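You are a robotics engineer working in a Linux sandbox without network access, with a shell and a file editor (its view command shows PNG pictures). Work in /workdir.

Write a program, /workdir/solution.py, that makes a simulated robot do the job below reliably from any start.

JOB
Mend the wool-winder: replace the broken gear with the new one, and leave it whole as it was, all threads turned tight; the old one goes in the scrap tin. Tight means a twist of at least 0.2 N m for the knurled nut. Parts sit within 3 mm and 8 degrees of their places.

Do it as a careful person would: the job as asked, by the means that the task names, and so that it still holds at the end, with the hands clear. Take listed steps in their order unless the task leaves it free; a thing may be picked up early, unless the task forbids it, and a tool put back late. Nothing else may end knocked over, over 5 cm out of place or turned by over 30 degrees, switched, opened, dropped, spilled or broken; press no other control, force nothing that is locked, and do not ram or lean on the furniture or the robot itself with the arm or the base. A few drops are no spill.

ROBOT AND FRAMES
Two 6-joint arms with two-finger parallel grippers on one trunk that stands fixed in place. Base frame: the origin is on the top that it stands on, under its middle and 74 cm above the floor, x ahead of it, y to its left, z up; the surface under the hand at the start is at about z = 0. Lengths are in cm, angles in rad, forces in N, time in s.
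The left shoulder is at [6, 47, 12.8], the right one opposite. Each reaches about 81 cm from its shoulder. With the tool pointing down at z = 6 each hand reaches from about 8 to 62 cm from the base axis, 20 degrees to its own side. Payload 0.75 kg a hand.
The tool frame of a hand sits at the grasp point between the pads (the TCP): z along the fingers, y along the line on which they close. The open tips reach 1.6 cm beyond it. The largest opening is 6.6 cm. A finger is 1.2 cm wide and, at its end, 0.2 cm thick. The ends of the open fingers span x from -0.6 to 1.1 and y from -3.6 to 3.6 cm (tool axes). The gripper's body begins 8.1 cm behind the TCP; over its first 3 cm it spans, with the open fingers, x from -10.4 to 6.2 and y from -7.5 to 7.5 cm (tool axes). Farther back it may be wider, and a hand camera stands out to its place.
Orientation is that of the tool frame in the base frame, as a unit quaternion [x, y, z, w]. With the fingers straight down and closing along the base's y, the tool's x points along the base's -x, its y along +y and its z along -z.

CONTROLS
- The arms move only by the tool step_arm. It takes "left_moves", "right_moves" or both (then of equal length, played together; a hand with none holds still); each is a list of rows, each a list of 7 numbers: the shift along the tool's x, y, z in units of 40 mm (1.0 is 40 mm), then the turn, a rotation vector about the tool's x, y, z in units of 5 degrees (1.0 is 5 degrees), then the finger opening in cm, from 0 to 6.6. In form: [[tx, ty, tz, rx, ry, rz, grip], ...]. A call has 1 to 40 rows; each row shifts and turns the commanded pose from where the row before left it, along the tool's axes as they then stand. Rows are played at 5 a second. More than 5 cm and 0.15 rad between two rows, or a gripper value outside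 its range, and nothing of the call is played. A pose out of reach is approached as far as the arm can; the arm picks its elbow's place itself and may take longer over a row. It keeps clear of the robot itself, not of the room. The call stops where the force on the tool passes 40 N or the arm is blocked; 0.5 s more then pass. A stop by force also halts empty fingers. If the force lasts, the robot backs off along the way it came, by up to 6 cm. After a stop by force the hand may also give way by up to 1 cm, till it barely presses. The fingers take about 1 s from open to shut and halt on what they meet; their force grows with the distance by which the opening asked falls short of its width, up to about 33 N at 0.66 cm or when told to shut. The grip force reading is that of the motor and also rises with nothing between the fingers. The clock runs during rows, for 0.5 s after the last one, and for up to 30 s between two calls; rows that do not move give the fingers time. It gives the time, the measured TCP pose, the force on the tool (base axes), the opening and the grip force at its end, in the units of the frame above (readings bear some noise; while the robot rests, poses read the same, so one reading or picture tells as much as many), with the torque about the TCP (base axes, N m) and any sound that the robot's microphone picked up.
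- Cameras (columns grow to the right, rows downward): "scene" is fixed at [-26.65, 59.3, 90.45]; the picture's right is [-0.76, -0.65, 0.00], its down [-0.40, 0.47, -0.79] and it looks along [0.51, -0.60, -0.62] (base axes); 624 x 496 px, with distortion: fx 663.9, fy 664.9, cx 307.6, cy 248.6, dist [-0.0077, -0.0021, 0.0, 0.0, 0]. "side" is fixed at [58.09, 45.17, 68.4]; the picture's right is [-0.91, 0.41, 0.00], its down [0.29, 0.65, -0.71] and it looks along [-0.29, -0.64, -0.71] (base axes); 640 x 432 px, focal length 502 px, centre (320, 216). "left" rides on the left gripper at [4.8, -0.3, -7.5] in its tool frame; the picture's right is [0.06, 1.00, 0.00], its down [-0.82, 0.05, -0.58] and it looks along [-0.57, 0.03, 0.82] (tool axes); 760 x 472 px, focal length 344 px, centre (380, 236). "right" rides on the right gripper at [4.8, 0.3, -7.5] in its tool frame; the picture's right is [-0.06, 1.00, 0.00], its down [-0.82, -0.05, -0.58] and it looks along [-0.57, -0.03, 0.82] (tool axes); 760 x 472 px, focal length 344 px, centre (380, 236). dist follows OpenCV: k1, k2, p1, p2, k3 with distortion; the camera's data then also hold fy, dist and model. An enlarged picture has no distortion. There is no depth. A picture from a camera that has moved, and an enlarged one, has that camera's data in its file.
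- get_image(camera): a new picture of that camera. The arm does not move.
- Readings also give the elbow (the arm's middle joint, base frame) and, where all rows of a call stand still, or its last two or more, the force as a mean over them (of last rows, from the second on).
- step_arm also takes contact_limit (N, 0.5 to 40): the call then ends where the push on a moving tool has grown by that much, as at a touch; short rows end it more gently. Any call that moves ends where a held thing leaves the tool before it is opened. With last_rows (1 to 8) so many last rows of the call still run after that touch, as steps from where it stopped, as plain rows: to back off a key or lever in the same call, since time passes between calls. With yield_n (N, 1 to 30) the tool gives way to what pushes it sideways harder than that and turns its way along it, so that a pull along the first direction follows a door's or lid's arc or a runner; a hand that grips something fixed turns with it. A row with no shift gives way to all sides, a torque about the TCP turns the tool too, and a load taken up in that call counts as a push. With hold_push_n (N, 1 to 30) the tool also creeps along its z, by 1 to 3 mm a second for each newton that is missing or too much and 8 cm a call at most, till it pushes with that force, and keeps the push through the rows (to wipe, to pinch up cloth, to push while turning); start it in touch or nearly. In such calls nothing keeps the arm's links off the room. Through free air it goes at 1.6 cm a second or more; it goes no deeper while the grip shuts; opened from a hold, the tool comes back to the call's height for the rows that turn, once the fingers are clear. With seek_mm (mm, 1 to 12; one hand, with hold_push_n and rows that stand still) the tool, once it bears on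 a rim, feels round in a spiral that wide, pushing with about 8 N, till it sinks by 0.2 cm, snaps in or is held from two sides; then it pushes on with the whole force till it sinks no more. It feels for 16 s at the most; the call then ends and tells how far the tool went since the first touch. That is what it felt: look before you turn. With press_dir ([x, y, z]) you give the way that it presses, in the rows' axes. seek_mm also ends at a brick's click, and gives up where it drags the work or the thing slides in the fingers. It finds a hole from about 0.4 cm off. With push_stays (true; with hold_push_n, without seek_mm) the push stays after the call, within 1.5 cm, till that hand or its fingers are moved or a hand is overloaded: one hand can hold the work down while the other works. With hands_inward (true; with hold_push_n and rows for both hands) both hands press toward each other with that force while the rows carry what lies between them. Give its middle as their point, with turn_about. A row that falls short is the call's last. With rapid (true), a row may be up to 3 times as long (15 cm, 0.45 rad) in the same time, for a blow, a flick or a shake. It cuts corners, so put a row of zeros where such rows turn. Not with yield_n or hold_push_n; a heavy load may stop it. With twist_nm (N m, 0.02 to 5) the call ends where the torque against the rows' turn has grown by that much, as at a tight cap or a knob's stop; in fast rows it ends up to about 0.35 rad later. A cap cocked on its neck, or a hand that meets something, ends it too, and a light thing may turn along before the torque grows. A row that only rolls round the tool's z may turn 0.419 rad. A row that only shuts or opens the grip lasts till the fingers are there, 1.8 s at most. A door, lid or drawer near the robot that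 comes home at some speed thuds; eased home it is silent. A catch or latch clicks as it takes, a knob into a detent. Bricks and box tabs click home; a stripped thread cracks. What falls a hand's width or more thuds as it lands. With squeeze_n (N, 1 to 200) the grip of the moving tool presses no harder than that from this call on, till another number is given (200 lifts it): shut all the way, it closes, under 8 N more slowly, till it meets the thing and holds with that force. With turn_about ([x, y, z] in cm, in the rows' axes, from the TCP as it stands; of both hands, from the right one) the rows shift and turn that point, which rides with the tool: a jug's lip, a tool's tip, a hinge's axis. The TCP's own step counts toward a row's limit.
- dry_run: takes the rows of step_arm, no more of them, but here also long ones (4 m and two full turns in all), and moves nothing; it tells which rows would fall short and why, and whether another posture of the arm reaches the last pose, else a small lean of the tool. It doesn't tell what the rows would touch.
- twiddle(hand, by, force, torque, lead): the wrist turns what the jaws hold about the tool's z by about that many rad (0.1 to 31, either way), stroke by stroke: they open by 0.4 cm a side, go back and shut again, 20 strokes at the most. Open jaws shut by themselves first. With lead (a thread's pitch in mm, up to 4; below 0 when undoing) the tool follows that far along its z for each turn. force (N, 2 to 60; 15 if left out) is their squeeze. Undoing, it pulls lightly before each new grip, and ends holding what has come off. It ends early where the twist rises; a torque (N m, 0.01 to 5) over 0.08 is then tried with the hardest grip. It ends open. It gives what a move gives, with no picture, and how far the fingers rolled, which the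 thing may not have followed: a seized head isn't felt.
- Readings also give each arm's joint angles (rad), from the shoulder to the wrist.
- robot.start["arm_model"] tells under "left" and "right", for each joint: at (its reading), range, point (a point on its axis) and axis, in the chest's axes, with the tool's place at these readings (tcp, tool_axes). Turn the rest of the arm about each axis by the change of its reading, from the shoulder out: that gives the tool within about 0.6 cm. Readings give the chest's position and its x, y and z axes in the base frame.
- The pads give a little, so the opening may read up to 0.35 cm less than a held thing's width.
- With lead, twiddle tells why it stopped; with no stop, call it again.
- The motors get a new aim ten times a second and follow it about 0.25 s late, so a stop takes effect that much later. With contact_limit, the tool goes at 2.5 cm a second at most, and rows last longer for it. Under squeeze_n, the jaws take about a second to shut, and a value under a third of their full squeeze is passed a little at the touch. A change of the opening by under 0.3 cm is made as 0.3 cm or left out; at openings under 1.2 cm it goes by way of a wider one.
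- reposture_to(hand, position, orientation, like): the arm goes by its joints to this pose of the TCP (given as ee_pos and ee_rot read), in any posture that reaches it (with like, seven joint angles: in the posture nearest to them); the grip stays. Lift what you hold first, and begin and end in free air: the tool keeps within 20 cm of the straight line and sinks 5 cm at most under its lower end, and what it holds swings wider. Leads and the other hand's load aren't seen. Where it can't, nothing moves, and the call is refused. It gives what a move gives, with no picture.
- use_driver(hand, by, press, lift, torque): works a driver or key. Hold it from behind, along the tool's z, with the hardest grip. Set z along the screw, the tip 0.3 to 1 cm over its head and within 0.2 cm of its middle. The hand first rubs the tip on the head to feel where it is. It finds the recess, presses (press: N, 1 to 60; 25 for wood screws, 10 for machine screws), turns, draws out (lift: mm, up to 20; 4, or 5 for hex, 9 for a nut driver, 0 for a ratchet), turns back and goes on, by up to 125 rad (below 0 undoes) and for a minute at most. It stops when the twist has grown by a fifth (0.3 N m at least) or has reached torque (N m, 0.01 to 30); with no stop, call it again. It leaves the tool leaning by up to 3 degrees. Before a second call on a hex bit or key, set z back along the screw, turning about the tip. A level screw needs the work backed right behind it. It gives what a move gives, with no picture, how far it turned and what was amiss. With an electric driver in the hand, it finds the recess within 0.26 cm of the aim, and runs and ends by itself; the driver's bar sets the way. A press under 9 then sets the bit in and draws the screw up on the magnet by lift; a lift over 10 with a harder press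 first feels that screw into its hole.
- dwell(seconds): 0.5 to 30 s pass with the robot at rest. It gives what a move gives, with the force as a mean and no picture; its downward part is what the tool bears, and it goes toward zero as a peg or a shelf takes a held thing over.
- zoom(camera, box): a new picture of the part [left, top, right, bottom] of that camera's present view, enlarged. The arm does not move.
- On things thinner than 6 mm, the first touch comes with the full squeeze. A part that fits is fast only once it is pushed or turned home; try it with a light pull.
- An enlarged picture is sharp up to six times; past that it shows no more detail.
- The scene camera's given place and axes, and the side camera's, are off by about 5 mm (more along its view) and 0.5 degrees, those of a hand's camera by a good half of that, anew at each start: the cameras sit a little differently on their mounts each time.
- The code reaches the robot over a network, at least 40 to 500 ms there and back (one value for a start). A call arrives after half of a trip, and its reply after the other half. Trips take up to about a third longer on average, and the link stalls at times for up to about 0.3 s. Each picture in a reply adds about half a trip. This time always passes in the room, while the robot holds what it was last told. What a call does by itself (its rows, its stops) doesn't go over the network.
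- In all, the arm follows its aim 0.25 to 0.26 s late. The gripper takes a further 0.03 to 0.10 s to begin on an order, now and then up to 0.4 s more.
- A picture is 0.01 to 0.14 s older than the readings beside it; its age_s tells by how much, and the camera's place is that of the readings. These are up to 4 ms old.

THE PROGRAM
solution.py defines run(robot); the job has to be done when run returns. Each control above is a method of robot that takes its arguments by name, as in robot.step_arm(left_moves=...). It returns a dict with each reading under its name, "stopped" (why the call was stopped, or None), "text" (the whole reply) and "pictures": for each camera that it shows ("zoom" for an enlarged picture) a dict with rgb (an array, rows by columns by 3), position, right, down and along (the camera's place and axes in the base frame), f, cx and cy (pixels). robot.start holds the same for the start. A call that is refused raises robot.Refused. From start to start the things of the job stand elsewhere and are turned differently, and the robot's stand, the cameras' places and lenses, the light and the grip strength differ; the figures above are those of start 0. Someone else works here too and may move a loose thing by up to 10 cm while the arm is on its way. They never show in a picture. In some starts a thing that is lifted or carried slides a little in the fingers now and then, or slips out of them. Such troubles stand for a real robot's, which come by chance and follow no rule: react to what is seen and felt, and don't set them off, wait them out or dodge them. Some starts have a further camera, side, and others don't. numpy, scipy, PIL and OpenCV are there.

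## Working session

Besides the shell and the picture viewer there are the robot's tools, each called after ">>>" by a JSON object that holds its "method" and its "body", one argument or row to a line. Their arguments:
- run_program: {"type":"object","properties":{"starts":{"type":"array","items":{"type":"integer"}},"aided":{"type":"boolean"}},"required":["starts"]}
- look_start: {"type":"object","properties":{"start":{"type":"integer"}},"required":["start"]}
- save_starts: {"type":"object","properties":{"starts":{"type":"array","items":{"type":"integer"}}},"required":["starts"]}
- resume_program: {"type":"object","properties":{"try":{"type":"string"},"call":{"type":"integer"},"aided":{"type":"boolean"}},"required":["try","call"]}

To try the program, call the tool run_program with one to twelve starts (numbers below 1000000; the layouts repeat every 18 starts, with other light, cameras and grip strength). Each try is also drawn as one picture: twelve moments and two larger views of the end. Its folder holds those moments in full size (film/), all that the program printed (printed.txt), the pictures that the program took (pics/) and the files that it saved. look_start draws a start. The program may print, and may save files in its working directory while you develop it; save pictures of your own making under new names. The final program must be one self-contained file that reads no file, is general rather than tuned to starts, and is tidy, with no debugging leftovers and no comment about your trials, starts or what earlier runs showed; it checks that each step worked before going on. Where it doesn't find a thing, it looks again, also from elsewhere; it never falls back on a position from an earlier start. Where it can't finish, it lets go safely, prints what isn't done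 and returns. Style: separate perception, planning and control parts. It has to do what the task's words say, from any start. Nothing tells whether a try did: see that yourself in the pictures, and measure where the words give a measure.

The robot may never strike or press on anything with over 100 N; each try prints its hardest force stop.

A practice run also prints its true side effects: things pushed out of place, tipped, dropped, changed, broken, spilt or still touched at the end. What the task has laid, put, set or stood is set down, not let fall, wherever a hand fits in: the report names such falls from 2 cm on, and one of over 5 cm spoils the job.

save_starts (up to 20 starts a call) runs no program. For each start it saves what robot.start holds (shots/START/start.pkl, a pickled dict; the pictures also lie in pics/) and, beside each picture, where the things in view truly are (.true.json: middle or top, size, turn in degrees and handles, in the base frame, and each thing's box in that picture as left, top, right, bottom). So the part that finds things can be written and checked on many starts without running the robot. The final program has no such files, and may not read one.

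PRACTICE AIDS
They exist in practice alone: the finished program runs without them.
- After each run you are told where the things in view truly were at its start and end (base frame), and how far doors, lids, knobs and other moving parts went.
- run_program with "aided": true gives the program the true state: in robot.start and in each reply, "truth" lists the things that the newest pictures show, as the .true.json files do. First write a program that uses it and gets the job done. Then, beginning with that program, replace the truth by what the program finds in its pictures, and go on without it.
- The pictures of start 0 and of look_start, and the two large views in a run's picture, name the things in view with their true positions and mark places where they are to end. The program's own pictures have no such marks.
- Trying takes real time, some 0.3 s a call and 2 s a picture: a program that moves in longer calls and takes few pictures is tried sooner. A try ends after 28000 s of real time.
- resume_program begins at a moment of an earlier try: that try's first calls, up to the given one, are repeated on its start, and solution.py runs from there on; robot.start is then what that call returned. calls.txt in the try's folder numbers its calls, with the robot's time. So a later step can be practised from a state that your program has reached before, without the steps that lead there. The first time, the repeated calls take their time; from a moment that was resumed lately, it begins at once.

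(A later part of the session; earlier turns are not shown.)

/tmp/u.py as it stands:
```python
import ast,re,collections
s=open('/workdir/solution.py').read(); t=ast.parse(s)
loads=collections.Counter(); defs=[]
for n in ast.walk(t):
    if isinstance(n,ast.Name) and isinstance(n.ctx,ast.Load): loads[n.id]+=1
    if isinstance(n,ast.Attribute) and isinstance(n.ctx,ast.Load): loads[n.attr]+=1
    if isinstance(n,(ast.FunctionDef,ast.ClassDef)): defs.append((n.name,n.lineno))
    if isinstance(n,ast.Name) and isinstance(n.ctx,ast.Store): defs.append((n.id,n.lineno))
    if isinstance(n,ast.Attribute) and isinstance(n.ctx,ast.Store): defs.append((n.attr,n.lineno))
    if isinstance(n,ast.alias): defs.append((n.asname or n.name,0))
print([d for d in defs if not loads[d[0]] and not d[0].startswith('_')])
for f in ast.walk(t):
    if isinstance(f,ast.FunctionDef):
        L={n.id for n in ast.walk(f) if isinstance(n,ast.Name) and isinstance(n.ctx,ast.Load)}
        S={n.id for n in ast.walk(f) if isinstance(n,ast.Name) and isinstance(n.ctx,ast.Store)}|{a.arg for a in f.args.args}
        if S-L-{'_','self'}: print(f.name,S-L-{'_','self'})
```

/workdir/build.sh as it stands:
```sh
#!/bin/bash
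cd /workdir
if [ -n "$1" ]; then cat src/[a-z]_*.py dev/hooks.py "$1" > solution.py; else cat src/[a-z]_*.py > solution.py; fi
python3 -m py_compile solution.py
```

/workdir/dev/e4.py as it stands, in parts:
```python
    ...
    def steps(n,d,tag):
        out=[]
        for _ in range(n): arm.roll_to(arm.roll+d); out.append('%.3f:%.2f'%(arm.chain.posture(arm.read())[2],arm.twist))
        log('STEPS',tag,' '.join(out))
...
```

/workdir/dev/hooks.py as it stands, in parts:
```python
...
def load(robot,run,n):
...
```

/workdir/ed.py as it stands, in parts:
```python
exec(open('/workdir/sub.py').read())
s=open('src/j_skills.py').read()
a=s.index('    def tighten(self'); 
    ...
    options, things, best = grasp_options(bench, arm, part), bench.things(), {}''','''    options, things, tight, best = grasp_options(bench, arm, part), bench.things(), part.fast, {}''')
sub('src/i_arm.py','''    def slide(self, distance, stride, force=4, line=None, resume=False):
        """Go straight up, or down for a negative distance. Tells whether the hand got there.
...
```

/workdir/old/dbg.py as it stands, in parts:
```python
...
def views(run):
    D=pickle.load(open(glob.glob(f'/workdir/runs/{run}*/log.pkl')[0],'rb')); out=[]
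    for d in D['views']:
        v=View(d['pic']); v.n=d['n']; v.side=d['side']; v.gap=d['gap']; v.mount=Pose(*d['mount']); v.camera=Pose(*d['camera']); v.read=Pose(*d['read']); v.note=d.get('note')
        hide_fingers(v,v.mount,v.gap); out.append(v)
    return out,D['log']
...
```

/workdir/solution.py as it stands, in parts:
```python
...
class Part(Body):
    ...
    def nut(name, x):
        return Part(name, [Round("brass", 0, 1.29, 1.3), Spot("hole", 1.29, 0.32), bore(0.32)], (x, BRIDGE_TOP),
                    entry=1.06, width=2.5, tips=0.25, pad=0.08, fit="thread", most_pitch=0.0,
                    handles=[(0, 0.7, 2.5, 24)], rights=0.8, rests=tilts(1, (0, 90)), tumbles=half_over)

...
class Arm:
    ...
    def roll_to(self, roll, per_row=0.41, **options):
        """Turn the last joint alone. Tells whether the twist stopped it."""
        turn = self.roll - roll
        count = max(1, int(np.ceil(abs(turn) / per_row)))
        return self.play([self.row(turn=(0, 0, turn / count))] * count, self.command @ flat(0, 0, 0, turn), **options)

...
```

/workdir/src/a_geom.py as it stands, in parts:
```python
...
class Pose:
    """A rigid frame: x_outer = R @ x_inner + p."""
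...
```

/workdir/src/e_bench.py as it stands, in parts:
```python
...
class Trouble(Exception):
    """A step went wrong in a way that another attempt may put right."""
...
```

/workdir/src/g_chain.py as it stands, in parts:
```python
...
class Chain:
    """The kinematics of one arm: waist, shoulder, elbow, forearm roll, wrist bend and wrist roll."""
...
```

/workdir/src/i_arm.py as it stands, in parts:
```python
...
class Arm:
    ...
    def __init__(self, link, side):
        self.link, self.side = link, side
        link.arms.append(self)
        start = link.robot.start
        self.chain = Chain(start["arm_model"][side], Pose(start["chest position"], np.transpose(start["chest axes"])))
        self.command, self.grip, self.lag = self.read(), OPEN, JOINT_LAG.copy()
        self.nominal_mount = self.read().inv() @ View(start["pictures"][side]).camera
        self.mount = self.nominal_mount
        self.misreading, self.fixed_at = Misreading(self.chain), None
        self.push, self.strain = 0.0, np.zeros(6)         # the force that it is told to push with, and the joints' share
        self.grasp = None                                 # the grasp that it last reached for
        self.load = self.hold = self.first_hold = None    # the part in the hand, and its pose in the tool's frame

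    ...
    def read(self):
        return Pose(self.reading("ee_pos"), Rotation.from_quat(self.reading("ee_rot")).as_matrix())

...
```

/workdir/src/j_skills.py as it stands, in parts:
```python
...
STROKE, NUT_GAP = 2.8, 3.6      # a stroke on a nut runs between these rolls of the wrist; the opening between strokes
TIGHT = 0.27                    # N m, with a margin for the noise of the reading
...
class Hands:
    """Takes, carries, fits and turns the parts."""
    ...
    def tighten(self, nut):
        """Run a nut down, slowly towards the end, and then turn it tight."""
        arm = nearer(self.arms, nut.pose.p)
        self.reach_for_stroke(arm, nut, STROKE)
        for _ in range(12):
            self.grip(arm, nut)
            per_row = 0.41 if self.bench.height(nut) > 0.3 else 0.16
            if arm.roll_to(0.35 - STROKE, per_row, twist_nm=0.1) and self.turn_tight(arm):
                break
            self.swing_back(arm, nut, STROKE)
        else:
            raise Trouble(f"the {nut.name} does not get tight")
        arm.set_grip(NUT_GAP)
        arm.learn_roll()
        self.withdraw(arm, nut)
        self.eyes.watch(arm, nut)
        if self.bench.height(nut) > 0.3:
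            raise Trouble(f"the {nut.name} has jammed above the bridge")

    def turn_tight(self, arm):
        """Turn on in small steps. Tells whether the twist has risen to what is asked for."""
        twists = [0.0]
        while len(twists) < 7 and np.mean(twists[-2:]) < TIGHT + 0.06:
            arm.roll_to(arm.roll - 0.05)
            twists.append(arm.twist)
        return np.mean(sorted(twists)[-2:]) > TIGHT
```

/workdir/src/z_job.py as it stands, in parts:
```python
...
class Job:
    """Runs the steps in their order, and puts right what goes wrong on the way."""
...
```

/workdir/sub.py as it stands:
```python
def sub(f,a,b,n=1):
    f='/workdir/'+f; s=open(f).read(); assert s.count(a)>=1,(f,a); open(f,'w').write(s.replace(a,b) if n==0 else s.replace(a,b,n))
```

```bash
cd /workdir && cat > /tmp/e.py <<'E'
exec(open('/workdir/sub.py').read())
sub('src/i_arm.py','''        self.chain = Chain(start["arm_model"][side], Pose(start["chest position"], np.transpose(start["chest axes"])))
''','''        chest = Pose(start["chest position"], np.transpose(start["chest axes"]))
        self.chain = Chain(start["arm_model"][side], chest)
''')
E
sed -n 61p src/i_arm.py; python3 /tmp/e.py;  sed -i 's/# the force that it is told to push with, and the joints. share/# the force that it is to push with, and the joints'"'"' share/' src/i_arm.py; awk 'length>120 {print FILENAME": "FNR": "length}' src/*.py; cat > dev/t.py <<'E'
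_run=run; _ji=Job.__init__
def _init(self,robot): _ji(self,robot); JOB[0]=self
Job.__init__=_init
def run(robot):
    def bad(*a,**k): raise Trouble('injected')
    if 'side' in robot.start['pictures']:
        print('A'); _fl=Hands.fly
        def fly(self,arm,goal,alone=True):
            _fl(self,arm,goal,alone)
            if arm.load: bad()
        Hands.fly=fly
    else:
        print('B'); _rel=Hands.release; n=[0]
        def rel(self,*a):
            n[0]+=1
            if n[0]<13: bad()
            _rel(self,*a)
        Hands.release=rel
    _run(robot)
E
./build.sh dev/t.py; ls shots/{0,1,2,3}/pics/*side.png
```

```text
        self.push, self.strain = 0.0, np.zeros(6)         # the force that it is told to push with, and the joints' share
shots/0/pics/000_side.png
shots/1/pics/000_side.png
shots/2/pics/000_side.png
shots/3/pics/000_side.png
```

```bash
cd /workdir && for s in $(ls shots | sort -n); do [ -f shots/$s/pics/000_side.png ] || echo -n "$s "; done
```

```text
(no output)
```

```bash
cd /workdir && ls shots | wc -l; python3 -c "
import pickle,glob
for f in sorted(glob.glob('shots/*/start.pkl')):
    s=pickle.load(open(f,'rb'))
    if 'side' not in s['pictures']: print(f)
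for k in (0,1,2): print(pickle.load(open(f'shots/{k}/start.pkl','rb'))['left_ee_pos'])
"; sed -i "s/if 'side' in robot.start\['pictures'\]:/if abs(robot.start['left_ee_pos'][0]-35.1)<.02:/" dev/t.py; ./build.sh dev/t.py
```

```text
58
[35.1, 5.13, 23.95]
[39.68, 47.05, 28.49]
[30.74, 17.55, 27.16]
```

>>> {"method": "run_program", "body": {
  "starts": [0,1],
  "aided": true
}}

```text
start 0: the program ran to its end; ended at 107 s after 68 calls; force stops 0; side effects: none; picture: runs/042_start0/film.png
truly, at the start (base frame, cm): winder base middle [34.2, -11.8, 3.5], turned -91.0 degrees; large gear middle [34.3, -4.7, 5.3], turned -91.0 degrees; small gear middle [34.1, -15.0, 5.3], turned -91.0 degrees; new gear middle [31.7, -32.5, 1.5], turned -31.0 degrees; bridge plate middle [34.2, -11.9, 4.6], turned -91.0 degrees; yarn guide middle [34.0, -24.1, 7.3], turned -91.0 degrees; winding cone middle [34.1, -15.0, 11.2], turned -91.0 degrees; knurled nut middle [34.3, 0.2, 5.6], turned -91.0 degrees; knurled nut middle [34.1, -19.9, 5.6], turned -91.0 degrees; push-on crank middle [34.3, -2.7, 8.5], turned -91.0 degrees; push-on turntable middle [34.1, -15.0, 8.7], turned -91.0 degrees; broken gear middle [34.3, -10.7, 3.3], turned -80.0 degrees; scrap tin top [42.6, 14.0, 1.3], turned -87.0 degrees; scrap tin middle [42.6, 14.0, 2.3], turned -87.0 degrees; winder board middle [43.3, -8.5, 1.7], turned -87.0 degrees; winder leaflet middle [59.1, -7.7, 14.2], turned -87.0 degrees
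truly, at the end (base frame, cm): winder base middle [34.2, -11.8, 3.5], turned -91.0 degrees; large gear middle [34.3, -4.7, 5.3], turned -91.0 degrees; small gear middle [34.1, -15.0, 5.3], turned -91.0 degrees; new gear middle [31.7, -32.5, 1.5], turned -31.0 degrees; bridge plate middle [34.2, -11.9, 4.6], turned -91.0 degrees; yarn guide middle [34.0, -24.1, 7.3], turned -91.0 degrees; winding cone middle [41.0, -34.5, 4.4], turned -177.0 degrees; knurled nut middle [34.3, 0.2, 5.6], turned -91.0 degrees; knurled nut middle [34.1, -19.9, 5.6], turned -91.0 degrees; push-on crank middle [34.3, -2.7, 8.5], turned -91.0 degrees; push-on turntable middle [34.1, -15.0, 8.7], turned -91.0 degrees; broken gear middle [34.3, -10.7, 3.3], turned -80.0 degrees; scrap tin top [42.6, 14.0, 1.3], turned -87.0 degrees; small t-shirt middle [31.1, 43.9, 3.2], its own corners (two of the hem, then the upper outer ends) [[23.2, 43.5, 0.1], [30.4, 44.3, 0.1], [36.0, 34.1, 0.1], [25.6, 51.6, 0.1]], the middle of its top edge [39.5, 41.7, 0.5], 20% lying open; salon towel middle [29.1, -62.4, 3.1], its own corners [[24.0, -51.5, 0.3], [31.6, -63.4, 0.3], [25.6, -72.9, 0.3], [33.1, -54.4, 1.2]], 18% lying open; scrap tin middle [42.6, 14.0, 2.3], turned -87.0 degrees
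A
Trouble: injected.
Trouble: injected.
Trouble: injected.
Trouble: injected.
Trouble: injected.
Trouble: injected.
Trouble: injected.
Trouble: injected.
Trouble: injected.
Trouble: injected.
Trouble: injected.
Trouble: injected.
Giving up: too many attempts have failed. Not done: take the cone off; take the guide out; take the turntable off; take the crank off; take the crank's nut off; take the guide's nut off; take the bridge off; put the broken gear in the scrap tin; fit the new gear; fit the bridge; fit the crank's nut; fit the guide's nut; tighten the crank's nut; tighten the guide's nut; fit the guide; fit the crank; fit the turntable; fit the cone; look the guide over; look the cone over
Trouble: injected.
Trouble: injected.
Trouble: injected.
Trouble: injected.
Trouble: injected.
Trouble: injected.
Trouble: injected.
Trouble: injected.
Trouble: injected.
Trouble: injected.
Trouble: injected.
Trouble: injected.

start 1: the program ran to its end; ended at 251 s after 228 calls; force stops 0; side effects: none; picture: runs/042_start1/film.png
truly, at the start (base frame, cm): winder base middle [29.1, -19.7, 3.5], turned -89.0 degrees; large gear middle [29.0, -12.6, 5.3], turned -89.0 degrees; small gear middle [29.1, -22.9, 5.3], turned -89.0 degrees; new gear middle [35.0, -40.2, 1.5], turned 16.0 degrees; bridge plate middle [29.1, -19.8, 4.6], turned -89.0 degrees; yarn guide middle [29.2, -32.0, 7.3], turned -89.0 degrees; winding cone middle [29.1, -22.9, 11.2], turned -89.0 degrees; knurled nut middle [28.9, -7.7, 5.6], turned -89.0 degrees; knurled nut middle [29.2, -27.8, 5.6], turned -89.0 degrees; push-on crank middle [29.0, -10.6, 8.5], turned -89.0 degrees; push-on turntable middle [29.1, -22.9, 8.7], turned -89.0 degrees; broken gear middle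 [29.2, -18.6, 3.3], turned -78.0 degrees; scrap tin top [42.9, 6.5, 1.3], turned -86.0 degrees; small t-shirt middle [31.1, 33.9, 3.2], its own corners (two of the hem, then the upper outer ends) [[23.2, 33.5, 0.1], [30.4, 34.3, 0.1], [36.0, 24.1, 0.1], [25.6, 41.6, 0.1]], the middle of its top edge [39.5, 31.7, 0.5], 20% lying open; folded t-shirt middle [59.9, 40.5, 3.7], turned -89.0 degrees; folded t-shirt middle [59.8, 39.6, 1.6], turned -91.0 degrees
truly, at the end (base frame, cm): winder base middle [29.1, -19.7, 3.5], turned -89.0 degrees; large gear middle [29.0, -12.6, 5.3], turned -89.0 degrees; small gear middle [29.1, -22.9, 5.3], turned -89.0 degrees; new gear middle [35.0, -40.2, 1.5], turned 16.0 degrees; bridge plate middle [29.1, -19.8, 4.6], turned -89.0 degrees; yarn guide middle [29.3, -32.0, 7.3], turned -89.0 degrees; winding cone middle [41.6, -30.1, 4.4], turned -177.0 degrees; knurled nut middle [28.9, -7.7, 5.6], turned -89.0 degrees; knurled nut middle [29.2, -27.8, 5.6], turned -89.0 degrees; push-on crank middle [29.0, -10.6, 8.5], turned -89.0 degrees; push-on turntable middle [29.1, -22.9, 8.7], turned -89.0 degrees; broken gear middle [29.2, -18.6, 3.3], turned -78.0 degrees; scrap tin top [42.9, 6.5, 1.3], turned -86.0 degrees; small t-shirt middle [31.1, 33.9, 3.2], its own corners (two of the hem, then the upper outer ends) [[23.2, 33.5, 0.1], [30.4, 34.3, 0.1], [36.0, 24.1, 0.1], [25.6, 41.6, 0.1]], the middle of its top edge [39.5, 31.7, 0.5], 20% lying open; winder board middle [43.8, -16.0, 1.7], turned -86.0 degrees; folded t-shirt middle [59.9, 40.5, 3.7], turned -89.0 degrees
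B
Trouble: injected.
Trouble: injected.
Trouble: injected.
Trouble: injected.
Trouble: injected.
Trouble: injected.
Trouble: injected.
Trouble: injected.
Trouble: injected.
Trouble: injected.
Trouble: injected.
Trouble: injected.
Giving up: too many attempts have failed. Not done: take the cone off; take the guide out; take the turntable off; take the crank off; take the crank's nut off; take the guide's nut off; take the bridge off; put the broken gear in the scrap tin; fit the new gear; fit the bridge; fit the crank's nut; fit the guide's nut; tighten the crank's nut; tighten the guide's nut; fit the guide; fit the crank; fit the turntable; fit the cone; look the guide over; look the cone over
```

```bash
cd /workdir && cat > /tmp/e.py <<'E'
exec(open('/workdir/sub.py').read())
sub('src/j_skills.py','''            if arm.roll_to(0.35 - STROKE, per_row, twist_nm=0.1) and self.turn_tight(arm):
                break
''','''            twist = self.turn_on(arm) if arm.roll_to(0.35 - STROKE, per_row, twist_nm=0.1) else 0.0
            if twist > TIGHT:
                break
''')
sub('src/j_skills.py','''has jammed above the bridge")

    def turn_tight(self, arm):
        """Turn on in small steps. Tells whether the twist has risen to what is asked for."""
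''','''has jammed above the bridge")
        print(f"The {nut.name} is tight, at {twist:.2f} N m.")

    def turn_on(self, arm):
        """Turn a snug nut on in small steps. Gives the twist that has been reached."""
''')
sub('src/j_skills.py','''        return np.mean(sorted(twists)[-2:]) > TIGHT
''','''        return np.mean(sorted(twists)[-2:])
''')
E
python3 /tmp/e.py && ./build.sh && python3 /tmp/u.py && echo "def run(robot): drive(Job(robot),patience=8)" > dev/t.py && grep -nE 'open\(|pickle|truth|import os' solution.py; wc solution.py; cp -r src src_bak_043
```

```text
[('run', 2471)]
outline {'creases'}
outline {'creases'}
outline {'creases', 'spacing'}
hit {'eye'}
  2481  14337 120150 solution.py
```

>>> {"method": "run_program", "body": {
  "starts": [200,201]
}}

```text
start 200: the program ran to its end; ended at 1228 s after 1085 calls; force stops 0; side effects: none; picture: runs/043_start200/film.png
truly, at the start (base frame, cm): winder base middle [30.3, 1.9, 3.5], turned -99.0 degrees; large gear middle [31.4, 8.9, 5.3], turned -99.0 degrees; small gear middle [29.8, -1.2, 5.3], turned -99.0 degrees; new gear middle [40.0, -30.9, 1.5], turned -116.0 degrees; bridge plate middle [30.3, 1.8, 4.6], turned -99.0 degrees; yarn guide middle [28.3, -10.3, 7.3], turned -99.0 degrees; winding cone middle [29.8, -1.2, 11.2], turned -99.0 degrees; knurled nut middle [32.2, 13.7, 5.6], turned -99.0 degrees; knurled nut middle [29.0, -6.1, 5.6], turned -99.0 degrees; push-on crank middle [31.7, 10.9, 8.5], turned -99.0 degrees; push-on turntable middle [29.8, -1.2, 8.7], turned -99.0 degrees; broken gear middle [30.5, 2.9, 3.3], turned -88.0 degrees; scrap tin top [47.3, 12.5, 1.3], turned -90.0 degrees; winder board middle [46.8, -10.0, 1.7], turned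 -90.0 degrees; winder leaflet middle [62.7, -10.0, 14.2], turned -90.0 degrees; scrap tin middle [47.3, 12.5, 2.3], turned -90.0 degrees
truly, at the end (base frame, cm): winder base middle [30.1, 1.8, 3.5], turned -100.0 degrees; large gear middle [31.2, 8.8, 5.3], turned -104.0 degrees; small gear middle [29.5, -1.4, 5.3], turned -105.0 degrees; new gear middle [30.3, 2.8, 3.3], turned -61.0 degrees; bridge plate middle [30.0, 1.6, 4.6], turned -100.0 degrees; yarn guide middle [28.0, -10.4, 7.3], turned -99.0 degrees; winding cone middle [29.6, -1.4, 11.2], turned -99.0 degrees; knurled nut middle [32.1, 13.6, 5.6], turned -67.0 degrees; knurled nut middle [28.7, -6.2, 5.6], turned -117.0 degrees; push-on crank middle [31.6, 10.7, 8.5], turned -100.0 degrees; push-on turntable middle [29.5, -1.4, 8.7], turned 81.0 degrees; broken gear middle [47.2, 12.7, 1.9], turned -22.0 degrees; scrap tin top [47.3, 12.5, 1.3], turned -90.0 degrees; small t-shirt middle [31.1, 43.9, 3.2], its own corners (two of the hem, then the upper outer ends) [[23.2, 43.5, 0.1], [30.4, 44.3, 0.1], [36.0, 34.1, 0.1], [25.6, 51.6, 0.1]], the middle of its top edge [39.5, 41.7, 0.5], 20% lying open; salon towel middle [29.1, -62.4, 3.1], its own corners [[23.9, -51.5, 0.3], [31.6, -63.4, 0.3], [25.6, -72.9, 0.3], [33.1, -54.4, 1.2]], 18% lying open; folded t-shirt middle [59.9, 50.5, 3.7], turned -89.0 degrees
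The crank's nut is tight, at 0.36 N m.
The guide's nut is tight, at 0.34 N m.
The winder is mended.

start 201: the program ran to its end; ended at 1224 s after 1122 calls; force stops 0; side effects: none; picture: runs/043_start201/film.png
truly, at the start (base frame, cm): winder base middle [26.2, 18.7, 3.5], turned -85.0 degrees; large gear middle [25.6, 25.7, 5.3], turned -85.0 degrees; small gear middle [26.4, 15.5, 5.3], turned -85.0 degrees; new gear middle [31.6, -12.0, 1.5], turned -142.0 degrees; bridge plate middle [26.2, 18.6, 4.6], turned -85.0 degrees; yarn guide middle [27.2, 6.4, 7.3], turned -85.0 degrees; winding cone middle [26.4, 15.5, 11.2], turned -85.0 degrees; knurled nut middle [25.2, 30.6, 5.6], turned -85.0 degrees; knurled nut middle [26.9, 10.6, 5.6], turned -85.0 degrees; push-on crank middle [25.4, 27.7, 8.5], turned -85.0 degrees; push-on turntable middle [26.4, 15.5, 8.7], turned -85.0 degrees; broken gear middle [26.2, 19.7, 3.3], turned -74.0 degrees; scrap tin top [41.3, 23.3, 1.3], turned -89.0 degrees; salon towel middle [29.1, -52.4, 3.1], its own corners [[24.0, -41.5, 0.3], [31.6, -53.4, 0.3], [25.6, -62.9, 0.3], [33.1, -44.4, 1.2]], 18% lying open; small t-shirt middle [31.1, 53.9, 3.2], its own corners (two of the hem, then the upper outer ends) [[23.2, 53.5, 0.1], [30.4, 54.3, 0.1], [36.0, 44.1, 0.1], [25.6, 61.6, 0.1]], the middle of its top edge [39.5, 51.7, 0.5], 20% lying open; scrap tin middle [41.3, 23.3, 2.3], turned -89.0 degrees
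truly, at the end (base frame, cm): winder base middle [25.9, 19.0, 3.5], turned -85.0 degrees; large gear middle [25.2, 26.0, 5.3], turned -91.0 degrees; small gear middle [26.2, 15.8, 5.3], turned -66.0 degrees; new gear middle [25.8, 20.1, 3.3], turned -153.0 degrees; bridge plate middle [25.9, 18.8, 4.6], turned -84.0 degrees; yarn guide middle [27.1, 6.7, 7.3], turned -85.0 degrees; winding cone middle [26.1, 15.8, 11.2], turned -94.0 degrees; knurled nut middle [24.8, 30.9, 5.6], turned -51.0 degrees; knurled nut middle [26.7, 10.9, 5.6], turned -1.0 degrees; push-on crank middle [25.0, 28.0, 8.5], turned -85.0 degrees; push-on turntable middle [26.2, 15.8, 8.7], turned 125.0 degrees; broken gear middle [41.5, 23.1, 1.9], turned -21.0 degrees; scrap tin top [41.3, 23.3, 1.3], turned -89.0 degrees; small t-shirt middle [31.1, 53.9, 3.2], its own corners (two of the hem, then the upper outer ends) [[23.2, 53.5, 0.1], [30.4, 54.3, 0.1], [36.0, 44.1, 0.1], [25.6, 61.6, 0.1]], the middle of its top edge [39.5, 51.7, 0.5], 20% lying open; salon towel middle [29.1, -52.4, 3.1], its own corners [[24.0, -41.5, 0.3], [31.6, -53.4, 0.3], [25.6, -62.9, 0.3], [33.1, -44.4, 1.2]], 18% lying open; scrap tin middle [41.3, 23.3, 2.3], turned -89.0 degrees
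The crank's nut is tight, at 0.41 N m.
The guide's nut is tight, at 0.39 N m.
Trouble: the hand does not come to rest where it should.
The winder is mended.
```

```bash
cd /workdir && ls runs/043_start201; cat runs/043_start201/printed.txt | cut -c1-200; cat > /tmp/g.py <<'E'
import pickle,glob,numpy as np,sys
for d in sorted(glob.glob('/workdir/runs/03[89]_*')+glob.glob('/workdir/runs/040_*')+glob.glob('/workdir/runs/027_*')):
    V=pickle.load(open(d+'/views.pkl','rb')); last=(0,0); s=''
    steps=[(int(l.split()[0][1:]),l.split('STEP')[1].strip()) for l in open(d+'/log.txt') if ' STEP (' in l]
    for v in V:
        T={t['name']:t['yaw'] for t in v['truth']}
        if all(k in T for k in('winder base','large gear','small gear')):
            r=[(T[k]-T['winder base']+180)%360-180 for k in('large gear','small gear')]
            if max(abs(r[0]-last[0]),abs(r[1]-last[1]))>=4: s+=' #%d%s:%d/%d'%(v['n'],[x for n,x in steps if n<v['n']][-1].replace("'",''),*r); last=r
    print(d[-8:],r,s[:200])
E
python3 /tmp/g.py
```

```text
calls.txt
film
film.png
pics
printed.txt
solution.py
The crank's nut is tight, at 0.41 N m.
The guide's nut is tight, at 0.39 N m.
Trouble: the hand does not come to rest where it should.
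The winder is mended.Traceback (most recent call last):
  File "/tmp/g.py", line 6, in <module>
    T={t['name']:t['yaw'] for t in v['truth']}
                 ~^^^^^^^
KeyError: 'yaw'
```

View /workdir/runs/043_start201/film.png

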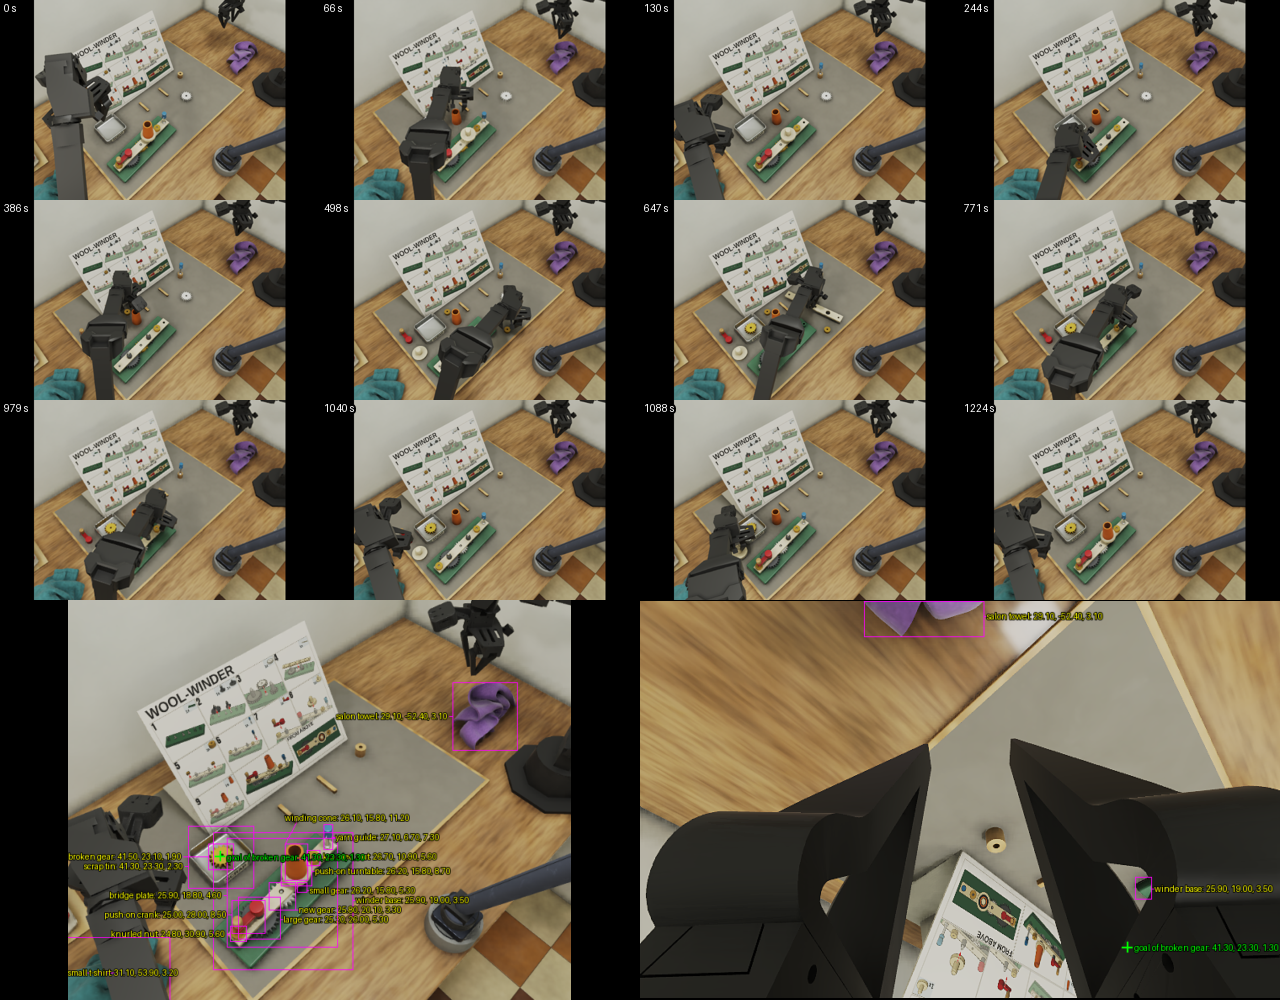

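```bash
cd /workdir && sed -i "s/for t in v\['truth'\]}/for t in v['truth'] if 'yaw' in t}/" /tmp/g.py && python3 /tmp/g.py
```

```text
7_start1 [1.0, 0.0] 
_start11 [0.0, -5.0]  #911(turntable, seat):0/-4
_start14 [0.0, 0.0] 
_start15 [1.0, 1.0] 
_start16 [-1.0, 1.0] 
_start17 [-1.0, -4.0]  #974(cone, seat):-1/-4
7_start2 [-1.0, 1.0] 
7_start4 [0.0, 0.0] 
7_start6 [-2.0, 0.0] 
7_start7 [0.0, 0.0] 
7_start8 [0.0, -1.0] 
7_start9 [-10.0, -18.0]  #382(bridge, board):-9/-18
start100 [0.0, -1.0] 
start101 [-1.0, -3.0] 
start102 [-2.0, -4.0]  #964(cone, seat):-2/-4
start103 [0.0, -9.0]  #446(broken gear, tin):0/-7
start104 [-2.0, -8.0]  #955(turntable, seat):-2/-6
start105 [0.0, -2.0] 
start106 [0.0, -4.0]  #988(cone, checked):0/-4
start107 [0.0, -6.0]  #852(turntable, seat):0/-4
start108 [1.0, -7.0]  #1007(cone, checked):1/-5
start109 [-1.0, -3.0] 
start110 [-2.0, -2.0] 
start111 [-1.0, -1.0] 
start112 [1.0, 2.0] 
start113 [0.0, 1.0] 
start114 [-1.0, 0.0] 
start115 [0.0, -1.0] 
start116 [1.0, 1.0] 
start117 [-3.0, -1.0] 
start104 [-1.0, 0.0] 
start114 [-2.0, -1.0] 
```

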